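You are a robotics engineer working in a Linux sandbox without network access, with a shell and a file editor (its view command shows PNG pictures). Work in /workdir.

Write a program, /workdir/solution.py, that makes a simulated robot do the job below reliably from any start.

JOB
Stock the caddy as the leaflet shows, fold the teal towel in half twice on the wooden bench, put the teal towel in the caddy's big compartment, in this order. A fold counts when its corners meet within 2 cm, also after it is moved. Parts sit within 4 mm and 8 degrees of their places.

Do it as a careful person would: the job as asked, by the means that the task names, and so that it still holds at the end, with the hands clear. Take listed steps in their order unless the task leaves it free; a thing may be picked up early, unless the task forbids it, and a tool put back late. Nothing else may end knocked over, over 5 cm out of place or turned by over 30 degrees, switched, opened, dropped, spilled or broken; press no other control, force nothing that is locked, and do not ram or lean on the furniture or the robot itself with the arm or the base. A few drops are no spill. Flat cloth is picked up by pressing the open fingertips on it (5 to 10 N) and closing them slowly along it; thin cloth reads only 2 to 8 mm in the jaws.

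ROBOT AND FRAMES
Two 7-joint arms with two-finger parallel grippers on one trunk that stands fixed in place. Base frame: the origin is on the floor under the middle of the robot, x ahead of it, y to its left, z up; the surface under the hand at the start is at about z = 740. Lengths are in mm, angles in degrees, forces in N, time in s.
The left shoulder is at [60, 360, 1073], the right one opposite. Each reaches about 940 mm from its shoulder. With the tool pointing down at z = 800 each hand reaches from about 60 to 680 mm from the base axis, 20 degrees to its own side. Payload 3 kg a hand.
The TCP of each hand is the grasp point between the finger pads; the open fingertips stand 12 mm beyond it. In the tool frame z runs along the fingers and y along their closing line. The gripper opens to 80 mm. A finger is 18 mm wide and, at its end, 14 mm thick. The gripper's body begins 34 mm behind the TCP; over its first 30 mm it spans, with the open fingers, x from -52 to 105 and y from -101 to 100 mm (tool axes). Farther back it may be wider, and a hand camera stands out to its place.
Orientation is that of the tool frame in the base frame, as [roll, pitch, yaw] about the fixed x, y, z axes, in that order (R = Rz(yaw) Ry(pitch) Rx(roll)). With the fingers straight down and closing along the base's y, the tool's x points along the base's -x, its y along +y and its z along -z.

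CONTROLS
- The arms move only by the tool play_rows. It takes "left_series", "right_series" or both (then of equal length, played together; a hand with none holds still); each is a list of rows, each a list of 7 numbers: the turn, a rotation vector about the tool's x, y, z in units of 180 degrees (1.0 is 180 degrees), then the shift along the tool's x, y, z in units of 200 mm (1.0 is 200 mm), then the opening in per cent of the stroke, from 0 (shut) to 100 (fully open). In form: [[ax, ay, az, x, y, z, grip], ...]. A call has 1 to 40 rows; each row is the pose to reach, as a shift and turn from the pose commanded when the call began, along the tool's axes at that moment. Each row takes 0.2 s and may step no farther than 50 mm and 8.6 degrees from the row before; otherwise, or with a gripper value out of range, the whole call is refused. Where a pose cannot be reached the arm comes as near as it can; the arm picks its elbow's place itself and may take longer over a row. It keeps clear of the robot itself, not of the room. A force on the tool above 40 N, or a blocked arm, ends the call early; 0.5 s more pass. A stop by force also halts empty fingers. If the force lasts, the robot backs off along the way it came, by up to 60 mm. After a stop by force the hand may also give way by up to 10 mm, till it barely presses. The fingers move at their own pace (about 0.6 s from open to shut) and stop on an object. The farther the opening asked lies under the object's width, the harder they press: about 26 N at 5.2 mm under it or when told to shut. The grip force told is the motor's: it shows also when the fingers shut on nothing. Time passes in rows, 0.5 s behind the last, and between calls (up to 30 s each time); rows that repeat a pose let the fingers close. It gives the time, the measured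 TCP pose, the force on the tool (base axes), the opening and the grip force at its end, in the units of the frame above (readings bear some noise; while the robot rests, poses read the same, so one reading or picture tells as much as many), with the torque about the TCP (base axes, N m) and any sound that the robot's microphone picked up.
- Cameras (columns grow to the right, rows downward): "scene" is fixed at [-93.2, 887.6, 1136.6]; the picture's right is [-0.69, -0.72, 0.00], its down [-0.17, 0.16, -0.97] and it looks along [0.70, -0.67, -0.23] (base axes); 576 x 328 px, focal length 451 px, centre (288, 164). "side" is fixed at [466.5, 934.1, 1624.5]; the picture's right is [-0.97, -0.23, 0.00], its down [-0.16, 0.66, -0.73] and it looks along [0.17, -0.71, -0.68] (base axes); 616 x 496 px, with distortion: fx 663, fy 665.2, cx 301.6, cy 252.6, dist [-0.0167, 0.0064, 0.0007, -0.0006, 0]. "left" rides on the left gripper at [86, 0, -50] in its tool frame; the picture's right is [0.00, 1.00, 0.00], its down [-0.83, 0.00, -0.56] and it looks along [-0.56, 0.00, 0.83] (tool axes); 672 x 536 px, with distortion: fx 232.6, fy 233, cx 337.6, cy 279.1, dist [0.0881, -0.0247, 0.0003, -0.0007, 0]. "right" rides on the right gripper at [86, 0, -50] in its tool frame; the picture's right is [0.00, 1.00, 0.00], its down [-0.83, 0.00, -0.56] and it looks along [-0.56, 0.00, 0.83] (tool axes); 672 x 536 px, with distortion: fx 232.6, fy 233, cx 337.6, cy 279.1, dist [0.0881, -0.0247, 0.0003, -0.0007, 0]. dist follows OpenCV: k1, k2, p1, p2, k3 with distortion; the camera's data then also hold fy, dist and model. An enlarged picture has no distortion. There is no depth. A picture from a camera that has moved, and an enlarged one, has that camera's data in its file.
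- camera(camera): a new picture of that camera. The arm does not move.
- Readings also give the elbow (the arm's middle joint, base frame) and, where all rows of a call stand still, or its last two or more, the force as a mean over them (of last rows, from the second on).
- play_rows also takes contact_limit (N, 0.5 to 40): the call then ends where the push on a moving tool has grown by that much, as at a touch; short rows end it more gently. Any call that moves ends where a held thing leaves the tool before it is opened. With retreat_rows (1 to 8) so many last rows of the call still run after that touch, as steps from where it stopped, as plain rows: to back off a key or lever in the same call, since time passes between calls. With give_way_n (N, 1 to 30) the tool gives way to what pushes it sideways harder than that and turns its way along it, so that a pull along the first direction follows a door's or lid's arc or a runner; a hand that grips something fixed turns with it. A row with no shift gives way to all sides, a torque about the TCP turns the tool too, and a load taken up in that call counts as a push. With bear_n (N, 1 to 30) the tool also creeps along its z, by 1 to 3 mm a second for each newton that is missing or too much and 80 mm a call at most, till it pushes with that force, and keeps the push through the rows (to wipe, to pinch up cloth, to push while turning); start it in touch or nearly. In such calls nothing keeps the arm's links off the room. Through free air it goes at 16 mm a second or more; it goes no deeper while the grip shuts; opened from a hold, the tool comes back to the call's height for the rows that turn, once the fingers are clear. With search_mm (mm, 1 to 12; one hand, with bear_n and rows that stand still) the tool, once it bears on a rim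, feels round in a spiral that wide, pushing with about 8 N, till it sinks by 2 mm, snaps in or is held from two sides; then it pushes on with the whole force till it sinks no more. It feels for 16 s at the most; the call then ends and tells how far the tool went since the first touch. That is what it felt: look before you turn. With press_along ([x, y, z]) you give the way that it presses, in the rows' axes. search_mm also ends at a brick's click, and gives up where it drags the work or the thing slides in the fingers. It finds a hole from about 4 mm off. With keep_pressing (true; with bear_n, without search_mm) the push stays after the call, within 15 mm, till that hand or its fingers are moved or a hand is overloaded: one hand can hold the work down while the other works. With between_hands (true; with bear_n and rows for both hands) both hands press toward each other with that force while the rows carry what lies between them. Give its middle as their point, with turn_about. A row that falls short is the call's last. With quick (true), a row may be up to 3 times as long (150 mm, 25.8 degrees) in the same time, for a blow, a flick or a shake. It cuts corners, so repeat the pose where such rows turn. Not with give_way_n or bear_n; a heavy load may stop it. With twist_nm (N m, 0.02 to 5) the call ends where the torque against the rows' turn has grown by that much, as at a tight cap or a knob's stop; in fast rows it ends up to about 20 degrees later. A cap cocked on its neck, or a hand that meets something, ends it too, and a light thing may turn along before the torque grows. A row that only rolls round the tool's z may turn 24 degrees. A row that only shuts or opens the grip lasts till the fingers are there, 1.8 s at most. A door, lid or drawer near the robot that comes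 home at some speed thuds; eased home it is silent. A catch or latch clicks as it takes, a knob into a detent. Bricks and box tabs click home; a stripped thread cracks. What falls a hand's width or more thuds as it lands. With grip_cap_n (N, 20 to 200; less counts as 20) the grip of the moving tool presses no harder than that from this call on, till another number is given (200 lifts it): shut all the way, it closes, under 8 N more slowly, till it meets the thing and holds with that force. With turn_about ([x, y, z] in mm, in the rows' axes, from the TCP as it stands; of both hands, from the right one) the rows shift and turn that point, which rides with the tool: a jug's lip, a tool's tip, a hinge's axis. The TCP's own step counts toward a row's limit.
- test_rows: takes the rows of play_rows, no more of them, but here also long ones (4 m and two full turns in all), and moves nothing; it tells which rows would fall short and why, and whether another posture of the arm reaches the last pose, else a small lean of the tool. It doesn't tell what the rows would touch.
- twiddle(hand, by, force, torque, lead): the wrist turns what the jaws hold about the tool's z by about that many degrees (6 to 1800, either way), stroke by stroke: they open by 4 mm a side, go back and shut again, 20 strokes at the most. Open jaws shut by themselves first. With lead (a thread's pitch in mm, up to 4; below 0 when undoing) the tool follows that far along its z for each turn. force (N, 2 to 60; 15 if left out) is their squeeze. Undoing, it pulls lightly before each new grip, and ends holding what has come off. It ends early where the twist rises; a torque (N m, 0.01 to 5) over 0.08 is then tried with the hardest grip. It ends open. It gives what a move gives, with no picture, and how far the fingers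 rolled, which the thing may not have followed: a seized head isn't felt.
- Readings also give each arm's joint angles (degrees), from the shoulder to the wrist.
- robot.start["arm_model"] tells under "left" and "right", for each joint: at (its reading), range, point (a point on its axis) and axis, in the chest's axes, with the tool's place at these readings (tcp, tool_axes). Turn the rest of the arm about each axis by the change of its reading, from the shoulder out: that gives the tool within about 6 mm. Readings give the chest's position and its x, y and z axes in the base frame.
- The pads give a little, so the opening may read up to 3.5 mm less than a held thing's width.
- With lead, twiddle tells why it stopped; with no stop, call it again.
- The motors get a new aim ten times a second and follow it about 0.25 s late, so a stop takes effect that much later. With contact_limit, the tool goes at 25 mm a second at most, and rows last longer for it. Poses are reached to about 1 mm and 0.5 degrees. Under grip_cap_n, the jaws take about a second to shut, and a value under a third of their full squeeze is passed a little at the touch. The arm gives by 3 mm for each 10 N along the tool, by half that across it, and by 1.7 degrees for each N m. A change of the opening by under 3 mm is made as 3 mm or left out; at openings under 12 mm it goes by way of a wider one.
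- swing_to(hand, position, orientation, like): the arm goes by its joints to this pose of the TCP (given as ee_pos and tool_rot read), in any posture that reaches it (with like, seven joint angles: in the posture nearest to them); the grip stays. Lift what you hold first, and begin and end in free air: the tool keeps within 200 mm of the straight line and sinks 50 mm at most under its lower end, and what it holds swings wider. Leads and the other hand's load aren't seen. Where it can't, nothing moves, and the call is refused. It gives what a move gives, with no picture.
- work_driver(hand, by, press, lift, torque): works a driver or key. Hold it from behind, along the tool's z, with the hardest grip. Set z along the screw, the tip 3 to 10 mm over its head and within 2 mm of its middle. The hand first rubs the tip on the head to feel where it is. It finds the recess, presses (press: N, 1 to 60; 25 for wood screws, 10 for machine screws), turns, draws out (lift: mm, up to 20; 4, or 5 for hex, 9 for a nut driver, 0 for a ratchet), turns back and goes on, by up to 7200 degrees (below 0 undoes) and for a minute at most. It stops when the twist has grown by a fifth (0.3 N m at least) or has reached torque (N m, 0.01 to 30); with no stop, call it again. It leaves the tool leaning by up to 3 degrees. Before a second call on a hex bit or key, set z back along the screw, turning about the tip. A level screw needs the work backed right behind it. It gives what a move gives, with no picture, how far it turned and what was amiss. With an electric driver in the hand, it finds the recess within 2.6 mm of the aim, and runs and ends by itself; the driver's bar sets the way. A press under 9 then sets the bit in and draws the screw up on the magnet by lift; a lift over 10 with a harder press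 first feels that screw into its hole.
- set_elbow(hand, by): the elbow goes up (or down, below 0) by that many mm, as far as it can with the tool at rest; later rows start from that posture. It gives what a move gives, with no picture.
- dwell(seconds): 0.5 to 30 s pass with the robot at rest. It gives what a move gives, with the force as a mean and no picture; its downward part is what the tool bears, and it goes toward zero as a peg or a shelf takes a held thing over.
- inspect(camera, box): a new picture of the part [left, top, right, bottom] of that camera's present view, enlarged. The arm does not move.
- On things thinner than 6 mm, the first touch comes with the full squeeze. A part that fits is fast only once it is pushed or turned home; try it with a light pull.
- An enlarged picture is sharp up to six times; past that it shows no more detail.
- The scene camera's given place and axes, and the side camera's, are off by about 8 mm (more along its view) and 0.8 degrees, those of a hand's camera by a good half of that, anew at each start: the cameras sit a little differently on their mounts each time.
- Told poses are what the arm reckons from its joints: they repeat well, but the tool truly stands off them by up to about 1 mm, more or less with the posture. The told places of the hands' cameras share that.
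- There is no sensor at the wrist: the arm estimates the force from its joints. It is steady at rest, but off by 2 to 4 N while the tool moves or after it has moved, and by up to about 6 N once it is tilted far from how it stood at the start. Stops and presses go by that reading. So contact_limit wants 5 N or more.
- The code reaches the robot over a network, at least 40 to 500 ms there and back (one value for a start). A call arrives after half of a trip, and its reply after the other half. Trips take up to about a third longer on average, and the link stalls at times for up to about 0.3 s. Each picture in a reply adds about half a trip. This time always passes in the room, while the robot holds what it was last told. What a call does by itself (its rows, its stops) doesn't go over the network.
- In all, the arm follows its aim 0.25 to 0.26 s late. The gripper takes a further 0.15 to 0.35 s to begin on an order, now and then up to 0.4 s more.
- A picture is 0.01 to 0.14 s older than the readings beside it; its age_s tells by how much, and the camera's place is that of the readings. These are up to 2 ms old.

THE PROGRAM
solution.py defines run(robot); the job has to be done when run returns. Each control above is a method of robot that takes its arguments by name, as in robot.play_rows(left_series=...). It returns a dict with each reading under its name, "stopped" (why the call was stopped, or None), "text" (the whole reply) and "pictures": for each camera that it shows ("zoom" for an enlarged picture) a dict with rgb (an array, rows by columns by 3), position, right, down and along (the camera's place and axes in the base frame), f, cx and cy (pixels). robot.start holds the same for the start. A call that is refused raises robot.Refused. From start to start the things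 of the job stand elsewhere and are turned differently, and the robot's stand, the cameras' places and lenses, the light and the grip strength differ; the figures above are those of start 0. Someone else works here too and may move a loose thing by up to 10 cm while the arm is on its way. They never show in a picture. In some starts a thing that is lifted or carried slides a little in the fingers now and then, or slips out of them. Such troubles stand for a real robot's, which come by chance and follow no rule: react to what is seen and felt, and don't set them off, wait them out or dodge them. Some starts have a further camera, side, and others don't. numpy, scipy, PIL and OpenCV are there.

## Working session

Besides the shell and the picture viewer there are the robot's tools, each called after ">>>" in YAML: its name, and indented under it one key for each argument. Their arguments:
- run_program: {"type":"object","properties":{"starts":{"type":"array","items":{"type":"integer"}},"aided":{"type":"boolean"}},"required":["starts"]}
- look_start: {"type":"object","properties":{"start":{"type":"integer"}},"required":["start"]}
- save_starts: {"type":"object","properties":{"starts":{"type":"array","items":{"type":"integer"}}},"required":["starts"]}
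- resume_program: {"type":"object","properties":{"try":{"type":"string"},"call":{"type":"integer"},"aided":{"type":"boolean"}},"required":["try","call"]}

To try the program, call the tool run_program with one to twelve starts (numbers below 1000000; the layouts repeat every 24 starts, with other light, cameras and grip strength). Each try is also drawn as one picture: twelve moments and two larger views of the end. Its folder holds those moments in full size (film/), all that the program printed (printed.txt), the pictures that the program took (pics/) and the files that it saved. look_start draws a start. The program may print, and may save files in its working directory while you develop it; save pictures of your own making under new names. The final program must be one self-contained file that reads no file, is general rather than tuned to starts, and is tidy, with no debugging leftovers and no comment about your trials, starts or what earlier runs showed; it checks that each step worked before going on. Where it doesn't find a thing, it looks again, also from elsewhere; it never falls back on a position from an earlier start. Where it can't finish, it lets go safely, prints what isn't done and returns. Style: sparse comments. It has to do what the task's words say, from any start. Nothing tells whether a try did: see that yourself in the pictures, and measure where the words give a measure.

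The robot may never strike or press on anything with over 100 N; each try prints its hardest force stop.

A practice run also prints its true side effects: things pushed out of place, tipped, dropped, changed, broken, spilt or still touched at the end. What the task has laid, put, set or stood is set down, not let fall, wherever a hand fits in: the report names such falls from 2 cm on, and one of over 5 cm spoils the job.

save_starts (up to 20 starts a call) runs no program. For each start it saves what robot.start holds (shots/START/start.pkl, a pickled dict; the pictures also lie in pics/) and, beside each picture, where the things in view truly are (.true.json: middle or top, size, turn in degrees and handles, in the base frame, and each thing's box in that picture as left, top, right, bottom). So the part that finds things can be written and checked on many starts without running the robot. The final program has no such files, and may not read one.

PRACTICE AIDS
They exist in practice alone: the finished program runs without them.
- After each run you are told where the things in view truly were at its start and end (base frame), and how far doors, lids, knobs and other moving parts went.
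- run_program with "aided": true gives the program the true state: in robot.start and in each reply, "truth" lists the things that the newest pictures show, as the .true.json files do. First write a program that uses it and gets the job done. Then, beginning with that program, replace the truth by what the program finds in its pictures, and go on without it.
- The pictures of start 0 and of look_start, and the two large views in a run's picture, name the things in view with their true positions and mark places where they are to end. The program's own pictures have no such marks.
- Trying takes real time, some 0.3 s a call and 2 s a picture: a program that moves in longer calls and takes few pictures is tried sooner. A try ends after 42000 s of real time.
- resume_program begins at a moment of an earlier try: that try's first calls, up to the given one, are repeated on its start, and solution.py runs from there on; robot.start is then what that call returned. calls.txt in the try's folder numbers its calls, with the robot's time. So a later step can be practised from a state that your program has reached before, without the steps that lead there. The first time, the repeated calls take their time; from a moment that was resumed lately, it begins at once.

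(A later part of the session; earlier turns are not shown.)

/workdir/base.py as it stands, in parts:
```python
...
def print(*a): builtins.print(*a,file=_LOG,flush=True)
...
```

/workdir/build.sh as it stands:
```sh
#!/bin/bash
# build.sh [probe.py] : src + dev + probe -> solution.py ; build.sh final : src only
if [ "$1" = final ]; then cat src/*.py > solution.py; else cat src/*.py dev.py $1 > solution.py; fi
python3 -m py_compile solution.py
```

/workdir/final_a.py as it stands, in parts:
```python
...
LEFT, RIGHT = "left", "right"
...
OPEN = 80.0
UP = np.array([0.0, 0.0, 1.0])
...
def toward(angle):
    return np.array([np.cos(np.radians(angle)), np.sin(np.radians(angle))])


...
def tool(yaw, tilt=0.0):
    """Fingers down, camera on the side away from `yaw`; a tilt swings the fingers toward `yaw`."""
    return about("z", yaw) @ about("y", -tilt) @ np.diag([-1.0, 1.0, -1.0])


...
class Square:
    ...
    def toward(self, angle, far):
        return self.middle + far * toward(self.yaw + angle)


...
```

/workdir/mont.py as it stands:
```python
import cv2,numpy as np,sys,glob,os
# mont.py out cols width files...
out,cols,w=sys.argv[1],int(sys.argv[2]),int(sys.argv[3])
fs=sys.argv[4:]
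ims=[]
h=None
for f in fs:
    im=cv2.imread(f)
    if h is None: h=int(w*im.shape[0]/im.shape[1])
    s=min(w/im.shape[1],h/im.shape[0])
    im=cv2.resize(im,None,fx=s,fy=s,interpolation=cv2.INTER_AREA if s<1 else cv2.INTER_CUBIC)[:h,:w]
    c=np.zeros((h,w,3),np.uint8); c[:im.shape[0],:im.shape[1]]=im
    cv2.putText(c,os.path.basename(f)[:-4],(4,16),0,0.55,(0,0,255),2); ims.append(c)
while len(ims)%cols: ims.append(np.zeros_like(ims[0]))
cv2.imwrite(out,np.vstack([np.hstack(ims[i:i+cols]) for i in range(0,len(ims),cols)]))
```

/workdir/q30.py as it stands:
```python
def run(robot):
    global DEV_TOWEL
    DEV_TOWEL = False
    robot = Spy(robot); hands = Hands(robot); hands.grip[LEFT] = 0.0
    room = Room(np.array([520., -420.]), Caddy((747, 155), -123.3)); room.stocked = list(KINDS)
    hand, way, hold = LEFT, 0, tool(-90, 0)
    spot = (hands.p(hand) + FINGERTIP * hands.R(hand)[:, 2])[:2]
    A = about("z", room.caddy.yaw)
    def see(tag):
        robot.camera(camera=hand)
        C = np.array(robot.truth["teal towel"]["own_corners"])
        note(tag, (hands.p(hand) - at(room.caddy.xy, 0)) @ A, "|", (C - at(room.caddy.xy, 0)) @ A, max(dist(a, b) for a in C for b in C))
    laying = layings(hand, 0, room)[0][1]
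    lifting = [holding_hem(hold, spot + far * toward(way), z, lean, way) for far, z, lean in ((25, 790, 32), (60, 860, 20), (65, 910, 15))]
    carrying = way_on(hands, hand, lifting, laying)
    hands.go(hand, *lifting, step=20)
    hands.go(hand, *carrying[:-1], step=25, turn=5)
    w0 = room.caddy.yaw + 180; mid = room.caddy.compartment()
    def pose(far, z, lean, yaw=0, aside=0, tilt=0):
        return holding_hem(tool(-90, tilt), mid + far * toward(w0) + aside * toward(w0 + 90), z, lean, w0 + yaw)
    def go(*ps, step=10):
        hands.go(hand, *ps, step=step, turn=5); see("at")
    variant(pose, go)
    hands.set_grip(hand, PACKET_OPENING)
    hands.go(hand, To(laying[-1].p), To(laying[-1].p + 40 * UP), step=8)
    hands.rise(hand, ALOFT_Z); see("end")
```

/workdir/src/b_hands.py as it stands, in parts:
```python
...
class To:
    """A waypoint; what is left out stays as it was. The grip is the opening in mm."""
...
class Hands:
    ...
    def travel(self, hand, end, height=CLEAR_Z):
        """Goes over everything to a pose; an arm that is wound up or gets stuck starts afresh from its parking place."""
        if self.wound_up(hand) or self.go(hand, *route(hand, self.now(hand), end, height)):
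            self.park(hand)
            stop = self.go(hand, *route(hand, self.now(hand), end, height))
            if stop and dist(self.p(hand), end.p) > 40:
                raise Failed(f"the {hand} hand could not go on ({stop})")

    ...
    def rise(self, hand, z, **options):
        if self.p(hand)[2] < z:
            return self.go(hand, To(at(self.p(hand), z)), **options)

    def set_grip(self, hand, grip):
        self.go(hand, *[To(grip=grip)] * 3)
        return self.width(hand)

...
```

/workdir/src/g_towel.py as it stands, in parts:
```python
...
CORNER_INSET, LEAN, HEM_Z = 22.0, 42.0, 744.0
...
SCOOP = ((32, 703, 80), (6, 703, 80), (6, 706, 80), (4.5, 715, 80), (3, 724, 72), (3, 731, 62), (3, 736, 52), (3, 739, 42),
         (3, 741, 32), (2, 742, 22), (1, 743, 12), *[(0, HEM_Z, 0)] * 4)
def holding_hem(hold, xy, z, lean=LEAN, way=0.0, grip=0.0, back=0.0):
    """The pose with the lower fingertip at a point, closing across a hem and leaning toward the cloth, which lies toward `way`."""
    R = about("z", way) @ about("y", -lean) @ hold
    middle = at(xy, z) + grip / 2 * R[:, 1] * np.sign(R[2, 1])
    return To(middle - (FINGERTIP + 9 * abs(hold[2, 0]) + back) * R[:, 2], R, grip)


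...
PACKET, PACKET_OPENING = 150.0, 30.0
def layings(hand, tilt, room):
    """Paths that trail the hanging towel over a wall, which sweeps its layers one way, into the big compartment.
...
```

```bash
cd /workdir && cat signed.py; python3 - <<'E'
import numpy as np
rows=[]
for f in ('m069.txt','m070.txt'):
  for l in open(f):
    v=np.array(l.replace('|',' ').split(),float); a=np.radians(v[3]); R=np.array([[np.cos(a),-np.sin(a)],[np.sin(a),np.cos(a)]])
    C=v[25:].reshape(4,3); Q=(C[:,:2]-v[1:3])@R-(-35,-28); m=Q.mean(0); Q=(Q-m)*np.sign(m)
    # layers: the two neighbours by index are joined
    o=np.argsort(C[:,2]+0.01*np.arange(4)); 
    print(int(v[0]),m.round(0),o,'hem',Q[o,0].round(0),'side',Q[o,1].round(0),C[o,2]); rows.append(Q[o])
r=np.array(rows); print(np.median(r,0).T.round(1), r.std(0).T.round(1))
E
```

```text
import re,sys,glob,numpy as np
def tr(l):
    m=re.search(r'TRUTH \w+ (\[\[.*\]\])',l); return np.array(eval(m.group(1)),float) if m else None
for f in sys.argv[1:]:
    L=open(f+'/log.txt').read().splitlines()
    def last(key): 
        i=[k for k,l in enumerate(L) if key in l]; return i[-1] if i else None
    s,f2,st=last('SPREAD'),last('FOLD2'),last(' stow ')
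    if st is None: continue
    before=lambda i:next(tr(l) for l in L[i::-1] if tr(l) is not None); after=lambda i:next(tr(l) for l in L[i:] if tr(l) is not None)
    c=before(s); o=np.argsort(c[:,0]); near=sorted(o[:2],key=lambda i:-c[i,1]); far=sorted(o[2:],key=lambda i:-c[i,1])
    order=[far[0],near[0],near[1],far[1]]
    def show(c,ang):
        u=np.array([np.cos(np.radians(ang)),np.sin(np.radians(ang))]); v=np.array([u[1],-u[0]]); d=c[order]-c[order[0]]
        return ' '.join('%3d/%3d'%(x[:2]@u,x[:2]@v) for x in d[1:])+' z%2d'%np.ptp(c[:,2])
    w=L[st].split(); hand=w[3]; 
    cad=[l for l in L if ' stow ' in l][-1]
    import json,pickle
    sys.path.insert(0,'.'); from tl import truth
    yaw=truth(int(f.split('start')[1])%24)['grey caddy']['yaw']; rel=float(w[7])
    end=before(len(L)-1)
    held=[l for l in L[st:] if ' held ' in l][-1].split()[3]
    print('%4s'%f.split('start')[1],'F2',show(after(f2),90),'| pre',show(before(st),0 if hand=='left' else 90),'|',hand[0],'t%3s'%w[4],'side%5d'%rel,'z',w[6].split(',')[-1][:-1],held,'| end',show(end,yaw+rel))
1008 [55. 70.] [0 3 2 1] hem [-6.  0.  4.  1.] side [ 6. -3. -1. -1.] [745. 746. 748. 750.]
1009 [-45. -75.] [0 3 2 1] hem [-3.  2.  3. -3.] side [ 4. -6.  0.  2.] [745. 747. 750. 751.]
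1010 [57. 68.] [2 1 0 3] hem [-3.  3.  3. -3.] side [ 6. -3. -0. -3.] [745. 746. 748. 750.]
1011 [-50. -75.] [0 3 2 1] hem [-4.  2.  5. -3.] side [ 2. -6.  0.  4.] [745. 746. 749. 751.]
1012 [-51. -75.] [2 1 0 3] hem [-4.  4.  4. -4.] side [ 0. -6.  1.  4.] [745. 746. 748. 749.]
1013 [-65. -57.] [3 2 1 0] hem [-5.  1.  3.  0.] side [ 3. -1. -1. -0.] [745. 746. 747. 752.]
1014 [57. 60.] [0 3 2 1] hem [-2.  0.  5. -3.] side [ 6. -2. -2. -2.] [745. 746. 748. 750.]
1015 [49. 69.] [2 1 0 3] hem [-1.  2.  3. -4.] side [ 2. -1.  1. -2.] [745. 748. 750. 751.]
1016 [63. 71.] [0 3 2 1] hem [-5.  1.  5. -0.] side [ 1. -4. -1.  4.] [745. 745. 749. 750.]
1017 [63. 66.] [3 2 1 0] hem [-3.  2.  2. -1.] side [ 2. -2. -1.  1.] [745. 746. 748. 749.]
1018 [60. 70.] [0 3 2 1] hem [-5.  2.  3.  0.] side [ 6. -3. -1. -2.] [745. 746. 748. 749.]
1019 [-49. -72.] [2 1 0 3] hem [-5.  3.  5. -3.] side [ 8. -0. -4. -5.] [745. 747. 748. 750.]
1020 [-55. -70.] [3 2 1 0] hem [-5.  3.  4. -2.] side [-1. -1. -1.  2.] [745. 746. 748. 749.]
1021 [50. 68.] [0 3 2 1] hem [-1.  3.  7. -9.] side [ 3. -2. -4.  3.] [745. 746. 748. 750.]
1022 [60. 71.] [2 1 0 3] hem [-5.  2.  3. -0.] side [ 1. -0. -2.  1.] [745. 746. 751. 752.]
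1023 [-51. -71.] [0 3 2 1] hem [-3.  0.  5. -3.] side [ 0. -2. -1.  3.] [745. 746. 749. 751.]
1024 [58. 67.] [2 1 0 3] hem [-4.  2.  5. -3.] side [ 5. -1. -3. -1.] [745. 746. 749. 749.]
1025 [-57. -73.] [0 3 2 1] hem [-3.  0.  4. -0.] side [ 1. -3.  1.  2.] [745. 746. 748. 750.]
1026 [-60. -67.] [3 2 0 1] hem [-4.  2. -2.  4.] side [-2. -1.  4. -1.] [745. 747. 749. 749.]
1027 [-55. -74.] [2 1 0 3] hem [-4.  1.  1.  2.] side [ 2. -3.  2. -2.] [745. 746. 749. 750.]
1028 [-43. -64.] [0 3 2 1] hem [-5.  3.  5. -4.] side [-25.   6.   9.  11.] [745. 745. 747. 748.]
1029 [-55. -69.] [3 2 0 1] hem [-5.  4. -4.  4.] side [-1. -1.  3. -1.] [745. 746. 749. 749.]
1030 [52. 69.] [1 2 0 3] hem [ 3. -3.  4. -3.] side [-2.  4. -0. -2.] [745. 745. 747. 750.]
1031 [-58. -72.] [0 3 1 2] hem [-5.  2. -3.  6.] side [ 4. -6.  4. -2.] [745. 745. 749. 749.]
[[-3.9  1.7  3.9 -2.3]
 [ 2.2 -2.1 -0.5 -0.5]] [[1.8 1.6 2.6 3.2]
 [6.2 2.8 2.7 3.2]]
```

```bash
cd /workdir && python3 - <<'E'
s=open('q30.py').read()
s=s.replace('''    def go(*ps, step=10):
        hands.go(hand, *ps, step=step, turn=5); see("at")''','''    def go(*ps, step=10, tag=None):
        hands.go(hand, *ps, step=step, turn=5)
        if tag: see(tag)''')
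open('q30.py','w').write(s)
E
cat > v.py <<'E'
def variant(pose, go):
    def trial(tag, lean=15, yaw=0, aside=0, z=879, lean2=None, far=150):
        lean2 = lean if lean2 is None else lean2
        go(pose(far, 930, lean, yaw, aside), step=25)
        go(pose(far, z, lean, yaw, aside), step=20)
        go(pose(95, z - 7, lean + (lean2 - lean) * 0.7, yaw * 0.7, aside * 0.5), pose(20, 826, lean2, 0, 0), tag=tag)
        go(pose(20, 930, lean2), step=25)
    trial("base", lean2=10)
    trial("yaw-20", yaw=-20, lean2=10)
    trial("low", z=868, lean2=10)
    trial("aside", aside=30, lean2=10)
    trial("base", lean2=10)
    trial("lean0", lean=0, lean2=10)
    trial("yaw+20", yaw=20, lean2=10, far=175)
    trial("lean30", lean=30, lean2=12)
    trial("high", z=888, lean2=10)
    trial("base", lean2=10)
    go(pose(20, 826, 10), pose(-46, 768, 8))
E
./build.sh "q30.py v.py"
```

```text
(no output)
```

>>> resume_program:
  try: "070_start1028"
  call: 263
  aided: true

```text
start 1028: the program ran to its end; ended at 585 s after 58 calls; force stops 0; side effects: none; picture: runs/073_start1028/film.png
truly, at the start (base frame, mm): grey caddy middle [748.0, 154.0, 762.0], turned -124.0 degrees; green brush middle [652.0, 475.0, 758.0], turned -90.0 degrees; red brush middle [652.0, 435.0, 758.0], turned -90.0 degrees; yellow brush middle [652.0, 395.0, 758.0], turned -90.0 degrees; orange bottle middle [855.0, 454.0, 805.0], turned -99.0 degrees; blue bottle middle [858.0, 401.0, 805.0], turned -90.0 degrees; purple jar middle [784.0, 399.0, 768.0], turned -90.0 degrees; pink jar middle [784.0, 471.0, 768.0], turned -90.0 degrees; teal towel middle [675.0, -214.0, 759.0], its own corners [[693.0, -212.0, 741.0], [728.0, -285.0, 741.0], [655.0, -281.0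, 775.0], [610.0, -79.0, 741.0]], 32% lying open; wooden bench top [930.0, 200.0, 740.0], turned -90.0 degrees; caddy's big compartment top [744.0, 199.0, 744.0], turned -124.0 degrees; white drying tray middle [730.0, 435.0, 749.0], turned -90.0 degrees
truly, at the end (base frame, mm): grey caddy middle [747.0, 155.0, 762.0], turned -123.0 degrees; green brush middle [811.0, 58.0, 821.0], turned -130.0 degrees; red brush middle [861.0, 133.0, 821.0], turned -145.0 degrees; yellow brush middle [837.0, 96.0, 821.0], turned -117.0 degrees; orange bottle middle [777.0, 6.0, 805.0], turned -79.0 degrees; blue bottle middle [895.0, 187.0, 805.0], turned 165.0 degrees; purple jar middle [704.0, 55.0, 768.0], turned -100.0 degrees; pink jar middle [623.0, 108.0, 768.0], turned -150.0 degrees; teal towel middle [715.0, 161.0, 758.0], its own corners [[695.0, 212.0, 745.0], [705.0, 256.0, 767.0], [701.0, 251.0, 765.0], [698.0, 248.0, 761.0]], 24% lying open; wooden bench top [930.0, 200.0, 740.0], turned -90.0 degrees; caddy's big compartment top [743.0, 200.0, 744.0], turned -123.0 degrees; caddy leaflet middle [1063.0, 181.0, 873.0], turned -90.0 degrees; white drying tray middle [730.0, 434.0, 749.0], turned -90.0 degrees
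```

```bash
cd /workdir && cp final_a.py solution.py; grep -v " test " $(ls -d runs/* | tail -1)/log.txt | head -30
```

```text
  7 495.2 base [-53,-29,838] | [[-97,-71,745],[-96,-106,749],[-106,-105,746],[-103,-104,745]] 35.4
 12 503.7 yaw-20 [-52,-29,838] | [[-95,-70,745],[-97,-103,748],[-106,-102,746],[-102,-102,745]] 34.2
 17 512.4 low [-54,-28,838] | [[-97,-71,745],[-96,-105,748],[-106,-104,746],[-102,-104,745]] 34.7
 22 521.0 aside [-53,-28,837] | [[-93,-73,745],[-91,-107,748],[-101,-105,746],[-98,-105,745]] 33.7
 27 529.5 base [-53,-28,836] | [[-98,-71,745],[-99,-104,749],[-109,-102,746],[-105,-102,745]] 34.1
 32 537.9 lean0 [-54,-28,838] | [[-97,-70,745],[-97,-103,749],[-107,-101,746],[-104,-101,745]] 34.1
 37 547.2 yaw+20 [-53,-28,838] | [[-95,-70,745],[-93,-106,748],[-103,-104,746],[-99,-104,745]] 36.0
 42 555.7 lean30 [-53,-28,837] | [[-96,-70,745],[-96,-104,748],[-106,-102,745],[-101,-102,745]] 33.4
 47 564.4 high [-53,-28,838] | [[-95,-71,745],[-95,-104,748],[-105,-102,746],[-101,-102,745]] 34.0
 52 573.0 base [-53,-28,837] | [[-96,-71,745],[-96,-104,748],[-106,-102,746],[-101,-102,745]] 32.6
 58 585.0 end [30,-27,1030] | [[-19,-75,745],[-61,-91,767],[-55,-91,765],[-51,-92,761]] 50.2
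```

```bash
cd /workdir && python3 - <<'E'
s=open('q30.py').read()
s=s.replace('''    laying = layings(hand, 0, room)[0][1]
''','''    laying = layings(hand, 0, room)[0][1]
    if SHIFT:
        P = lambda *steps: [holding_hem(hold, spot - off * toward(way), z, LEAN, way, grip) for off, z, grip in steps]
        hands.go(hand, *P((2, 742, 20), (5, 738, 40), (12, 730, 60), (30, 730, 70), (55, 745, OPEN)), step=10)
        spot = spot + SHIFT * toward(way + 90)
        hands.go(hand, *P((50, 740, OPEN))); hands.go(hand, *P(*SCOOP), step=14)
''')
s=s.replace("mid + far * toward(w0) + aside * toward(w0 + 90)","mid + far * toward(w0) + (aside + SHIFT) * toward(w0 + 90)")
s=s[:s.index("    variant(pose, go)")]+'''    def trial(lean=15, yaw=0, aside=0, z=879, lean2=10, far=150):
        go(pose(far, 915, lean, yaw, aside), step=25)
        go(pose(far, z, lean, yaw, aside), step=20, tag="hangs")
        go(pose(95, z - 7, lean + (lean2 - lean) * 0.3, yaw * 0.8, aside * 0.5), pose(20, 826, lean2, 0, 0), tag="in")
    trial(**KW)
'''
open('q30.py','w').write(s)
E
cat > vv.sh <<'E'
#!/bin/bash
# vv.sh SHIFT "kw"
[ -f .last ] && { cat .last; grep -v " test " $(ls -d runs/* | tail -1)/log.txt | head; }
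printf "SHIFT = $1\nKW = dict($2)\n" > v.py; echo "== $1 $2" > .last; ./build.sh "q30.py v.py"
E
chmod +x vv.sh; rm -f .last; ./vv.sh 15 ""
```

```text
(no output)
```

>>> resume_program:
  try: "070_start1028"
  call: 263
  aided: true

```text
start 1028: the program ran to its end; ended at 503 s after 11 calls; force stops 0; side effects: kit towel is still touched; picture: runs/074_start1028/film.png
truly, at the start (base frame, mm): grey caddy middle [748.0, 154.0, 762.0], turned -124.0 degrees; green brush middle [652.0, 475.0, 758.0], turned -90.0 degrees; red brush middle [652.0, 435.0, 758.0], turned -90.0 degrees; yellow brush middle [652.0, 395.0, 758.0], turned -90.0 degrees; orange bottle middle [855.0, 454.0, 805.0], turned -99.0 degrees; blue bottle middle [858.0, 401.0, 805.0], turned -90.0 degrees; purple jar middle [784.0, 399.0, 768.0], turned -90.0 degrees; pink jar middle [784.0, 471.0, 768.0], turned -90.0 degrees; teal towel middle [675.0, -214.0, 759.0], its own corners [[693.0, -212.0, 741.0], [728.0, -285.0, 741.0], [655.0, -281.0, 775.0], [610.0, -79.0, 741.0]], 32% lying open; wooden bench top [930.0, 200.0, 740.0], turned -90.0 degrees; caddy's big compartment top [744.0, 199.0, 744.0], turned -124.0 degrees; white drying tray middle [730.0, 435.0, 749.0], turned -90.0 degrees
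truly, at the end (base frame, mm): grey caddy middle [747.0, 155.0, 762.0], turned -123.0 degrees; green brush middle [811.0, 58.0, 821.0], turned -130.0 degrees; red brush middle [861.0, 133.0, 821.0], turned -145.0 degrees; yellow brush middle [837.0, 96.0, 821.0], turned -117.0 degrees; orange bottle middle [777.0, 6.0, 805.0], turned -79.0 degrees; blue bottle middle [895.0, 187.0, 805.0], turned 165.0 degrees; purple jar middle [704.0, 55.0, 768.0], turned -100.0 degrees; pink jar middle [623.0, 108.0, 768.0], turned -150.0 degrees; teal towel middle [757.0, 228.0, 793.0], its own corners [[714.0, 299.0, 745.0], [716.0, 297.0, 750.0], [722.0, 303.0, 745.0], [719.0, 299.0, 745.0]], 15% lying open; wooden bench top [930.0, 200.0, 740.0], turned -90.0 degrees; caddy's big compartment top [743.0, 200.0, 744.0], turned -123.0 degrees; white drying tray middle [730.0, 434.0, 749.0], turned -90.0 degrees; caddy leaflet middle [1063.0, 181.0, 873.0], turned -90.0 degrees
```

```bash
cd /workdir && ./vv.sh 0 "yaw=-22"
```

```text
== 15 
  9 498.5 hangs [-182,-44,890] | [[-172,-96,771],[-193,-102,787],[-194,-101,773],[-184,-99,774]] 26.6
 11 502.3 in [-53,-43,838] | [[-102,-107,745],[-102,-104,750],[-110,-102,745],[-105,-102,745]] 9.8
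```

>>> resume_program:
  try: "070_start1028"
  call: 263
  aided: true

```text
start 1028: the program ran to its end; ended at 496 s after 8 calls; force stops 0; side effects: kit towel is still touched; picture: runs/075_start1028/film.png
truly, at the start (base frame, mm): grey caddy middle [748.0, 154.0, 762.0], turned -124.0 degrees; green brush middle [652.0, 475.0, 758.0], turned -90.0 degrees; red brush middle [652.0, 435.0, 758.0], turned -90.0 degrees; yellow brush middle [652.0, 395.0, 758.0], turned -90.0 degrees; orange bottle middle [855.0, 454.0, 805.0], turned -99.0 degrees; blue bottle middle [858.0, 401.0, 805.0], turned -90.0 degrees; purple jar middle [784.0, 399.0, 768.0], turned -90.0 degrees; pink jar middle [784.0, 471.0, 768.0], turned -90.0 degrees; teal towel middle [675.0, -214.0, 759.0], its own corners [[693.0, -212.0, 741.0], [728.0, -285.0, 741.0], [655.0, -281.0, 775.0], [610.0, -79.0, 741.0]], 32% lying open; wooden bench top [930.0, 200.0, 740.0], turned -90.0 degrees; caddy's big compartment top [744.0, 199.0, 744.0], turned -124.0 degrees; white drying tray middle [730.0, 435.0, 749.0], turned -90.0 degrees
truly, at the end (base frame, mm): grey caddy middle [747.0, 155.0, 762.0], turned -123.0 degrees; green brush middle [811.0, 58.0, 821.0], turned -130.0 degrees; red brush middle [861.0, 133.0, 821.0], turned -145.0 degrees; yellow brush middle [837.0, 96.0, 821.0], turned -117.0 degrees; orange bottle middle [777.0, 6.0, 805.0], turned -79.0 degrees; blue bottle middle [895.0, 187.0, 805.0], turned 165.0 degrees; purple jar middle [704.0, 55.0, 768.0], turned -100.0 degrees; pink jar middle [623.0, 108.0, 768.0], turned -150.0 degrees; teal towel middle [757.0, 226.0, 789.0], its own corners [[704.0, 288.0, 745.0], [709.0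, 291.0, 748.0], [715.0, 298.0, 746.0], [715.0, 294.0, 745.0]], 14% lying open; wooden bench top [930.0, 200.0, 740.0], turned -90.0 degrees; caddy's big compartment top [743.0, 200.0, 744.0], turned -123.0 degrees; white drying tray middle [730.0, 434.0, 749.0], turned -90.0 degrees; caddy leaflet middle [1063.0, 181.0, 873.0], turned -90.0 degrees
```

```bash
cd /workdir && ./vv.sh 0 "aside=30"
```

```text
== 0 yaw=-22
  6 491.7 hangs [-182,-29,891] | [[-166,-77,761],[-200,-87,772],[-202,-88,760],[-196,-87,761]] 37.4
  8 495.5 in [-52,-28,838] | [[-88,-109,745],[-93,-106,748],[-102,-105,746],[-99,-103,745]] 14.9
```

>>> resume_program:
  try: "070_start1028"
  call: 263
  aided: true

```text
start 1028: the program ran to its end; ended at 496 s after 8 calls; force stops 0; side effects: kit towel is still touched; picture: runs/076_start1028/film.png
truly, at the start (base frame, mm): grey caddy middle [748.0, 154.0, 762.0], turned -124.0 degrees; green brush middle [652.0, 475.0, 758.0], turned -90.0 degrees; red brush middle [652.0, 435.0, 758.0], turned -90.0 degrees; yellow brush middle [652.0, 395.0, 758.0], turned -90.0 degrees; orange bottle middle [855.0, 454.0, 805.0], turned -99.0 degrees; blue bottle middle [858.0, 401.0, 805.0], turned -90.0 degrees; purple jar middle [784.0, 399.0, 768.0], turned -90.0 degrees; pink jar middle [784.0, 471.0, 768.0], turned -90.0 degrees; teal towel middle [675.0, -214.0, 759.0], its own corners [[693.0, -212.0, 741.0], [728.0, -285.0, 741.0], [655.0, -281.0, 775.0], [610.0, -79.0, 741.0]], 32% lying open; wooden bench top [930.0, 200.0, 740.0], turned -90.0 degrees; caddy's big compartment top [744.0, 199.0, 744.0], turned -124.0 degrees; white drying tray middle [730.0, 435.0, 749.0], turned -90.0 degrees
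truly, at the end (base frame, mm): grey caddy middle [747.0, 155.0, 762.0], turned -123.0 degrees; green brush middle [811.0, 58.0, 821.0], turned -130.0 degrees; red brush middle [861.0, 133.0, 821.0], turned -145.0 degrees; yellow brush middle [837.0, 96.0, 821.0], turned -117.0 degrees; orange bottle middle [777.0, 6.0, 805.0], turned -79.0 degrees; blue bottle middle [895.0, 187.0, 805.0], turned 165.0 degrees; purple jar middle [704.0, 55.0, 768.0], turned -100.0 degrees; pink jar middle [623.0, 108.0, 768.0], turned -150.0 degrees; teal towel middle [760.0, 227.0, 788.0], its own corners [[739.0, 273.0, 745.0], [708.0, 290.0, 748.0], [713.0, 297.0, 746.0], [714.0, 293.0, 745.0]], 14% lying open; wooden bench top [930.0, 200.0, 740.0], turned -90.0 degrees; caddy's big compartment top [743.0, 200.0, 744.0], turned -123.0 degrees; white drying tray middle [730.0, 434.0, 749.0], turned -90.0 degrees; caddy leaflet middle [1063.0, 181.0, 873.0], turned -90.0 degrees
```

```bash
cd /workdir && ./vv.sh 0 "lean=0, lean2=0, far=165"
```

```text
== 0 aside=30
  6 491.7 hangs [-182,-58,890] | [[-148,-99,762],[-175,-118,772],[-176,-119,760],[-171,-115,761]] 34.5
  8 495.8 in [-53,-28,837] | [[-94,-71,745],[-91,-107,748],[-100,-106,746],[-97,-103,745]] 35.5
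```

>>> resume_program:
  try: "070_start1028"
  call: 263
  aided: true

```text
start 1028: the program ran to its end; ended at 496 s after 8 calls; force stops 0; side effects: kit towel is still touched; picture: runs/077_start1028/film.png
truly, at the start (base frame, mm): grey caddy middle [748.0, 154.0, 762.0], turned -124.0 degrees; green brush middle [652.0, 475.0, 758.0], turned -90.0 degrees; red brush middle [652.0, 435.0, 758.0], turned -90.0 degrees; yellow brush middle [652.0, 395.0, 758.0], turned -90.0 degrees; orange bottle middle [855.0, 454.0, 805.0], turned -99.0 degrees; blue bottle middle [858.0, 401.0, 805.0], turned -90.0 degrees; purple jar middle [784.0, 399.0, 768.0], turned -90.0 degrees; pink jar middle [784.0, 471.0, 768.0], turned -90.0 degrees; teal towel middle [675.0, -214.0, 759.0], its own corners [[693.0, -212.0, 741.0], [728.0, -285.0, 741.0], [655.0, -281.0, 775.0], [610.0, -79.0, 741.0]], 32% lying open; wooden bench top [930.0, 200.0, 740.0], turned -90.0 degrees; caddy's big compartment top [744.0, 199.0, 744.0], turned -124.0 degrees; white drying tray middle [730.0, 435.0, 749.0], turned -90.0 degrees
truly, at the end (base frame, mm): grey caddy middle [747.0, 155.0, 762.0], turned -123.0 degrees; green brush middle [811.0, 58.0, 821.0], turned -130.0 degrees; red brush middle [861.0, 133.0, 821.0], turned -145.0 degrees; yellow brush middle [837.0, 96.0, 821.0], turned -117.0 degrees; orange bottle middle [777.0, 6.0, 805.0], turned -79.0 degrees; blue bottle middle [895.0, 187.0, 805.0], turned 165.0 degrees; purple jar middle [704.0, 55.0, 768.0], turned -100.0 degrees; pink jar middle [623.0, 108.0, 768.0], turned -150.0 degrees; teal towel middle [760.0, 226.0, 788.0], its own corners [[741.0, 267.0, 745.0], [716.0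, 297.0, 748.0], [721.0, 302.0, 746.0], [722.0, 298.0, 745.0]], 13% lying open; wooden bench top [930.0, 200.0, 740.0], turned -90.0 degrees; caddy's big compartment top [743.0, 200.0, 744.0], turned -123.0 degrees; white drying tray middle [730.0, 434.0, 749.0], turned -90.0 degrees; caddy leaflet middle [1063.0, 181.0, 873.0], turned -90.0 degrees
```

```bash
cd /workdir && ./vv.sh 0 ""; cp final_a.py solution.py; rm .last
```

```text
== 0 lean=0, lean2=0, far=165
  6 491.6 hangs [-201,-28,890] | [[-154,-72,769],[-189,-92,774],[-186,-96,763],[-180,-92,764]] 40.5
  8 495.9 in [-55,-29,838] | [[-90,-67,745],[-102,-104,748],[-109,-102,746],[-106,-99,745]] 40.3
```

```bash
cd /workdir && python3 - <<'E'
s=open('q30.py').read()
s=s[:s.index("    def trial(")]+'''    hands.travel(RIGHT, To((600, -60, 900), tool(60, 30)), 1000)
    def peek(): robot.inspect(camera=RIGHT, box=[170, 100, 500, 364])
    go(pose(150, 915, 15), step=25); go(pose(150, 877, 15), step=20, tag="hangs"); peek()
    go(pose(95, 870, 13), tag="wall"); peek()
    go(pose(20, 826, 10), tag="in"); peek()
    go(pose(-46, 768, 8)); hands.set_grip(hand, PACKET_OPENING)
    hands.go(hand, pose(-64, 780, 8), To(pose(-64, 820, 8).p), step=8) if 0 else None
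    p = pose(-64, 780, 8).p; hands.go(hand, To(p), To(p + 40 * UP), step=8); hands.rise(hand, 950); see("end")
'''
open('q31.py','w').write(s)
E
printf "SHIFT = 24\n" > v.py; ./build.sh "q31.py v.py"
```

```text
(no output)
```

>>> resume_program:
  try: "070_start1028"
  call: 263
  aided: true

```text
start 1028: the program ran to its end; ended at 516 s after 22 calls; force stops 0; side effects: none; picture: runs/078_start1028/film.png
truly, at the start (base frame, mm): grey caddy middle [748.0, 154.0, 762.0], turned -124.0 degrees; green brush middle [652.0, 475.0, 758.0], turned -90.0 degrees; red brush middle [652.0, 435.0, 758.0], turned -90.0 degrees; yellow brush middle [652.0, 395.0, 758.0], turned -90.0 degrees; orange bottle middle [855.0, 454.0, 805.0], turned -99.0 degrees; blue bottle middle [858.0, 401.0, 805.0], turned -90.0 degrees; purple jar middle [784.0, 399.0, 768.0], turned -90.0 degrees; pink jar middle [784.0, 471.0, 768.0], turned -90.0 degrees; teal towel middle [675.0, -214.0, 759.0], its own corners [[693.0, -212.0, 741.0], [728.0, -285.0, 741.0], [655.0, -281.0, 775.0], [610.0, -79.0, 741.0]], 32% lying open; wooden bench top [930.0, 200.0, 740.0], turned -90.0 degrees; caddy's big compartment top [744.0, 199.0, 744.0], turned -124.0 degrees; white drying tray middle [730.0, 435.0, 749.0], turned -90.0 degrees
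truly, at the end (base frame, mm): grey caddy middle [747.0, 155.0, 762.0], turned -123.0 degrees; green brush middle [811.0, 58.0, 821.0], turned -130.0 degrees; red brush middle [861.0, 133.0, 821.0], turned -145.0 degrees; yellow brush middle [837.0, 96.0, 821.0], turned -117.0 degrees; orange bottle middle [777.0, 6.0, 805.0], turned -79.0 degrees; blue bottle middle [895.0, 187.0, 805.0], turned 165.0 degrees; purple jar middle [704.0, 55.0, 768.0], turned -100.0 degrees; pink jar middle [623.0, 108.0, 768.0], turned -150.0 degrees; teal towel middle [722.0, 184.0, 752.0], its own corners [[694.0, 271.0, 745.0], [693.0, 272.0, 751.0], [701.0, 279.0, 748.0], [700.0, 276.0, 745.0]], 26% lying open; wooden bench top [930.0, 200.0, 740.0], turned -90.0 degrees; caddy's big compartment top [743.0, 200.0, 744.0], turned -123.0 degrees; white drying tray middle [730.0, 434.0, 749.0], turned -90.0 degrees; caddy leaflet middle [1063.0, 181.0, 873.0], turned -90.0 degrees
```

```bash
cd /workdir && cp final_a.py solution.py; r=$(ls -d runs/* | tail -1); grep -v " test " $r/log.txt | head; python3 mont.py /tmp/a.png 4 450 $(ls $r/pics/*.png | tail -7)
```

```text
 10 503.4 hangs [-181,-52,889] | [[-170,-91,770],[-202,-105,790],[-208,-102,775],[-185,-96,772]] 40.8
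 13 505.6 wall [-127,-52,881] | [[-149,-105,769],[-148,-107,782],[-153,-103,767],[-150,-102,768]] 16.3
 16 508.4 in [-54,-51,839] | [[-97,-104,745],[-98,-105,749],[-108,-101,745],[-104,-101,745]] 12.1
 22 516.2 end [30,-52,951] | [[-68,-108,745],[-68,-109,751],[-78,-107,748],[-75,-106,745]] 11.0
```

View /tmp/a.png

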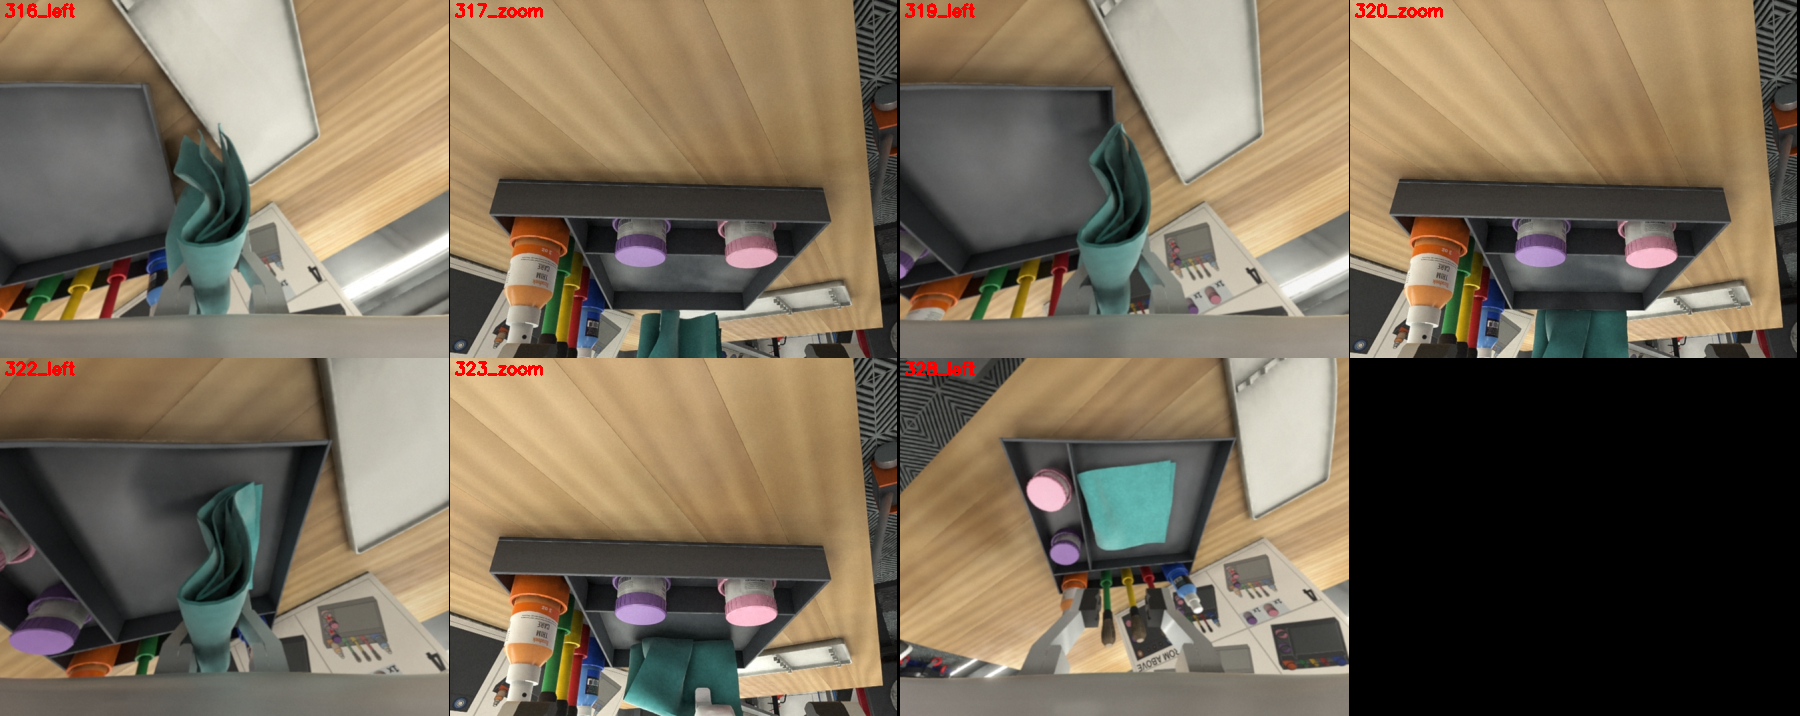

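```bash
cd /workdir; sed -i 's/tool(60, 30)), 1000)/tool(60, 45)), 1000)/; s/box=\[170, 100, 500, 364\]/box=[220, 200, 460, 392]/' q31.py; printf "SHIFT = 7\n" > v.py; ./build.sh "q31.py v.py"
```

```text
(no output)
```

>>> resume_program:
  try: "070_start1028"
  call: 263
  aided: true

```text
start 1028: the program ran to its end; ended at 517 s after 22 calls; force stops 0; side effects: none; picture: runs/079_start1028/film.png
truly, at the start (base frame, mm): grey caddy middle [748.0, 154.0, 762.0], turned -124.0 degrees; green brush middle [652.0, 475.0, 758.0], turned -90.0 degrees; red brush middle [652.0, 435.0, 758.0], turned -90.0 degrees; yellow brush middle [652.0, 395.0, 758.0], turned -90.0 degrees; orange bottle middle [855.0, 454.0, 805.0], turned -99.0 degrees; blue bottle middle [858.0, 401.0, 805.0], turned -90.0 degrees; purple jar middle [784.0, 399.0, 768.0], turned -90.0 degrees; pink jar middle [784.0, 471.0, 768.0], turned -90.0 degrees; teal towel middle [675.0, -214.0, 759.0], its own corners [[693.0, -212.0, 741.0], [728.0, -285.0, 741.0], [655.0, -281.0, 775.0], [610.0, -79.0, 741.0]], 32% lying open; wooden bench top [930.0, 200.0, 740.0], turned -90.0 degrees; caddy's big compartment top [744.0, 199.0, 744.0], turned -124.0 degrees; white drying tray middle [730.0, 435.0, 749.0], turned -90.0 degrees
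truly, at the end (base frame, mm): grey caddy middle [747.0, 155.0, 762.0], turned -123.0 degrees; green brush middle [811.0, 58.0, 821.0], turned -130.0 degrees; red brush middle [861.0, 133.0, 821.0], turned -145.0 degrees; yellow brush middle [837.0, 96.0, 821.0], turned -117.0 degrees; orange bottle middle [777.0, 6.0, 805.0], turned -79.0 degrees; blue bottle middle [895.0, 187.0, 805.0], turned 165.0 degrees; purple jar middle [704.0, 55.0, 768.0], turned -100.0 degrees; pink jar middle [623.0, 108.0, 768.0], turned -150.0 degrees; teal towel middle [726.0, 180.0, 747.0], its own corners [[696.0, 274.0, 745.0], [699.0, 271.0, 750.0], [707.0, 279.0, 748.0], [703.0, 275.0, 746.0]], 28% lying open; wooden bench top [930.0, 200.0, 740.0], turned -90.0 degrees; caddy's big compartment top [743.0, 200.0, 744.0], turned -123.0 degrees; white drying tray middle [730.0, 434.0, 749.0], turned -90.0 degrees; caddy leaflet middle [1063.0, 181.0, 873.0], turned -90.0 degrees
```

```bash
cd /workdir && cp final_a.py solution.py; r=$(ls -d runs/* | tail -1); grep -v " test " $r/log.txt | head; python3 mont.py /tmp/a.png 4 450 $(ls $r/pics/*.png | tail -7)
```

```text
 10 503.5 hangs [-181,-35,889] | [[-169,-86,764],[-184,-91,780],[-189,-89,766],[-181,-88,768]] 22.3
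 13 505.7 wall [-128,-35,881] | [[-149,-104,770],[-147,-102,777],[-155,-99,765],[-152,-101,770]] 14.3
 16 508.5 in [-53,-35,838] | [[-98,-105,745],[-100,-101,749],[-111,-99,745],[-104,-101,745]] 13.9
 22 516.4 end [30,-36,950] | [[-71,-108,745],[-71,-104,750],[-82,-102,748],[-76,-103,746]] 12.4
```

View /tmp/a.png

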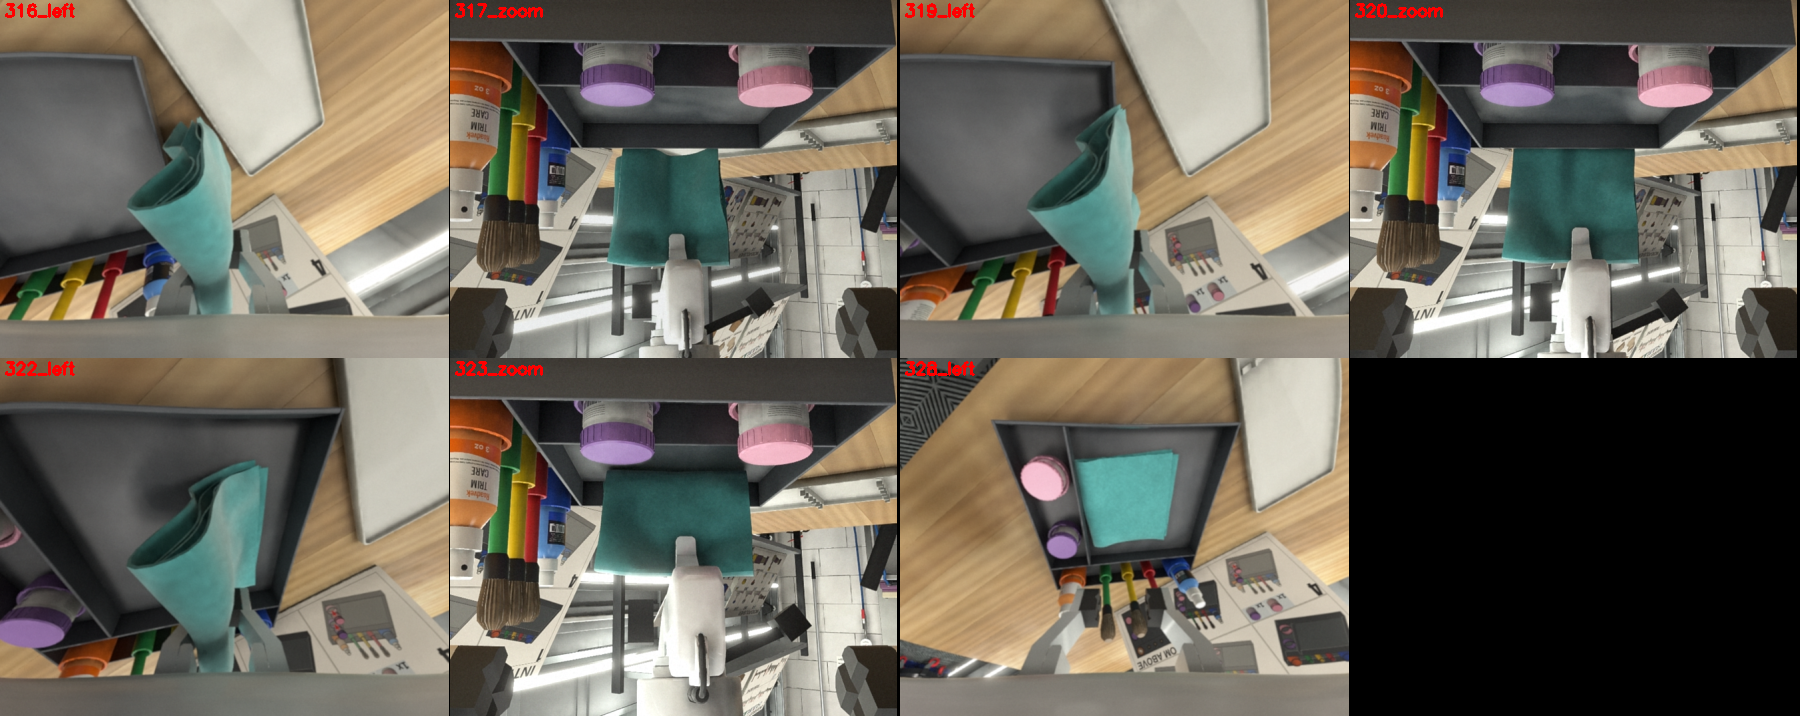

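```bash
cd /workdir && ls src && wc -l src/*.py solution.py && cmp solution.py final_a.py; grep -n "class Stowing" -A 220 src/g_towel.py
```

```text
a_core.py
b_hands.py
c_outline.py
d_find.py
e_room.py
f_stock.py
g_towel.py
h_run.py
   170 src/a_core.py
   219 src/b_hands.py
   138 src/c_outline.py
   485 src/d_find.py
    88 src/e_room.py
   447 src/f_stock.py
   542 src/g_towel.py
    32 src/h_run.py
  2076 solution.py
  4197 total
464:class Stowing:
465-    """Brings the folded towel's spine over the edge from which a hand can take it to the caddy, and has it carried there."""
466-
467-    def __init__(self, room):
468-        self.way, self.combs = PACKET_WAY[RIGHT], 0
469-        merits = {hand: max([w[0] for w in ways_into_caddy(hand, room)], default=-99) for hand in SHOULDER}
470-        self.choice = sorted(merits, key=lambda hand: -merits[hand] - 1.5 * (hand == RIGHT))
471-
472-    def step(self, hands, room, towel, box):
473-        """Makes the next move; tells whether the towel is in the caddy."""
474-        if not self.choice:
475-            raise Failed("no way to lay the towel into the caddy")
476-        hand = self.choice[0]
477-        way, spot = PACKET_WAY[hand], spine_spot(hand, room)
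478-        inward = np.round(toward(way))
479-        flap = sum(towel.depth(crease) > 24 and crease[0] < box.middle[0] + 10 for crease in towel.creases) > 4
480-        if flap and self.combs < 2 and self.way == PACKET_WAY[RIGHT]:
481-            # a corner that has fallen back over the top drops out once it hangs
482-            hold = Hold(box.middle - 58 * toward(self.way + box.yaw), self.way + box.yaw, PACKET, brink=14)
483-            self.combs += 1
484-            if dist(comb(hands, room, towel, hold, hold.edge()), hold.spot) > 1:
485-                self.way = hold.edge()
486-        elif way != self.way:
487-            end = spot + 75 * inward
488-            if drag(hands, room, towel, [(box.middle, a) for a in np.linspace(self.way + box.yaw, way, 3)] + [(end, way)]) is end:
489-                self.way = way
490-        elif lined_up(hands, room, towel, box, box.size, inward, spot + (PACKET - OVERHANG - 3) * inward, way):
491-            spot = np.where(inward, spot, box.point(*-inward))
492-            room.caddy = find_caddy(hands, RIGHT, room.caddy.xy)
493-            make_way(hands, hand)
494-            plan = plan_stowing(hands, hand, room, spot)
495-            if plan is not None:
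496-                return put_away(hands, hand, room, towel, spot, plan)
497-            self.choice.pop(0)
498-        return False
499-
500-
501-def fold_and_stow(hands, room):
502-    """Looks at the towel and makes the move that its shape calls for, till it is carried to the caddy."""
503-    spreading, made, sizes, stowing = Spreading(), 0, {}, None
504-    for _ in range(45):
505-        make_way(hands, RIGHT)
506-        towel = survey(hands, room)
507-        box = Box(towel)
508-        folds = box.folds() if box.folds() <= made else 0
509-        size = sizes.setdefault(folds, box.size)
510-        if folds == 0:
511-            corners = spreading.step(hands, room, towel)
512-            if corners is not None:
513-                note("SPREAD")
514-                fold_once(hands, room, towel, corners)
515-                spreading, made, sizes = Spreading(), 1, {}
516-                note("FOLD1")
517-        elif folds == 1:
518-            if lined_up(hands, room, towel, box, size, (0, 1), room.corner + (115, size[1] - OVERHANG - 2)):
519-                fold_again(hands, room, towel, box, size)
520-                made, stowing = 2, None
521-                note("FOLD2")
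522-        else:
523-            stowing = stowing or Stowing(room)
524-            if stowing.step(hands, room, towel, box):
525-                return
526-    raise Failed("the towel does not fold neatly")
527-
528-
529-def check_towel(hands, room):
530-    make_way(hands, LEFT)
531-    hands.travel(LEFT, viewpoint(LEFT, at(room.caddy.compartment(), FLOOR_Z), 300, 0, -25, 1000), 1000)
532-    view = hands.look(LEFT)
533-    room.caddy = room.caddy.fitted(view, 2.5, 6)[0]
534-    middle = room.caddy.compartment()
535-    plan = Plan(middle - 260, middle + 260, 2.0)
536-    line = plan.outline(plan.draw(view, tealness(view.rgb), WALL_Z) > 0.4)
537-    if line is None:
538-        raise Failed("it is not to be seen there")
539-    inside = (line - middle) @ about("z", room.caddy.yaw)[:2, :2]
540-    note("in compartment", inside.min(0), inside.max(0), Box(Outline(line)).size, Outline(line).area / SPREAD ** 2 * 100)
541-    if np.abs(inside).max() > 118:
542-        raise Failed("it reaches over the wall")
```

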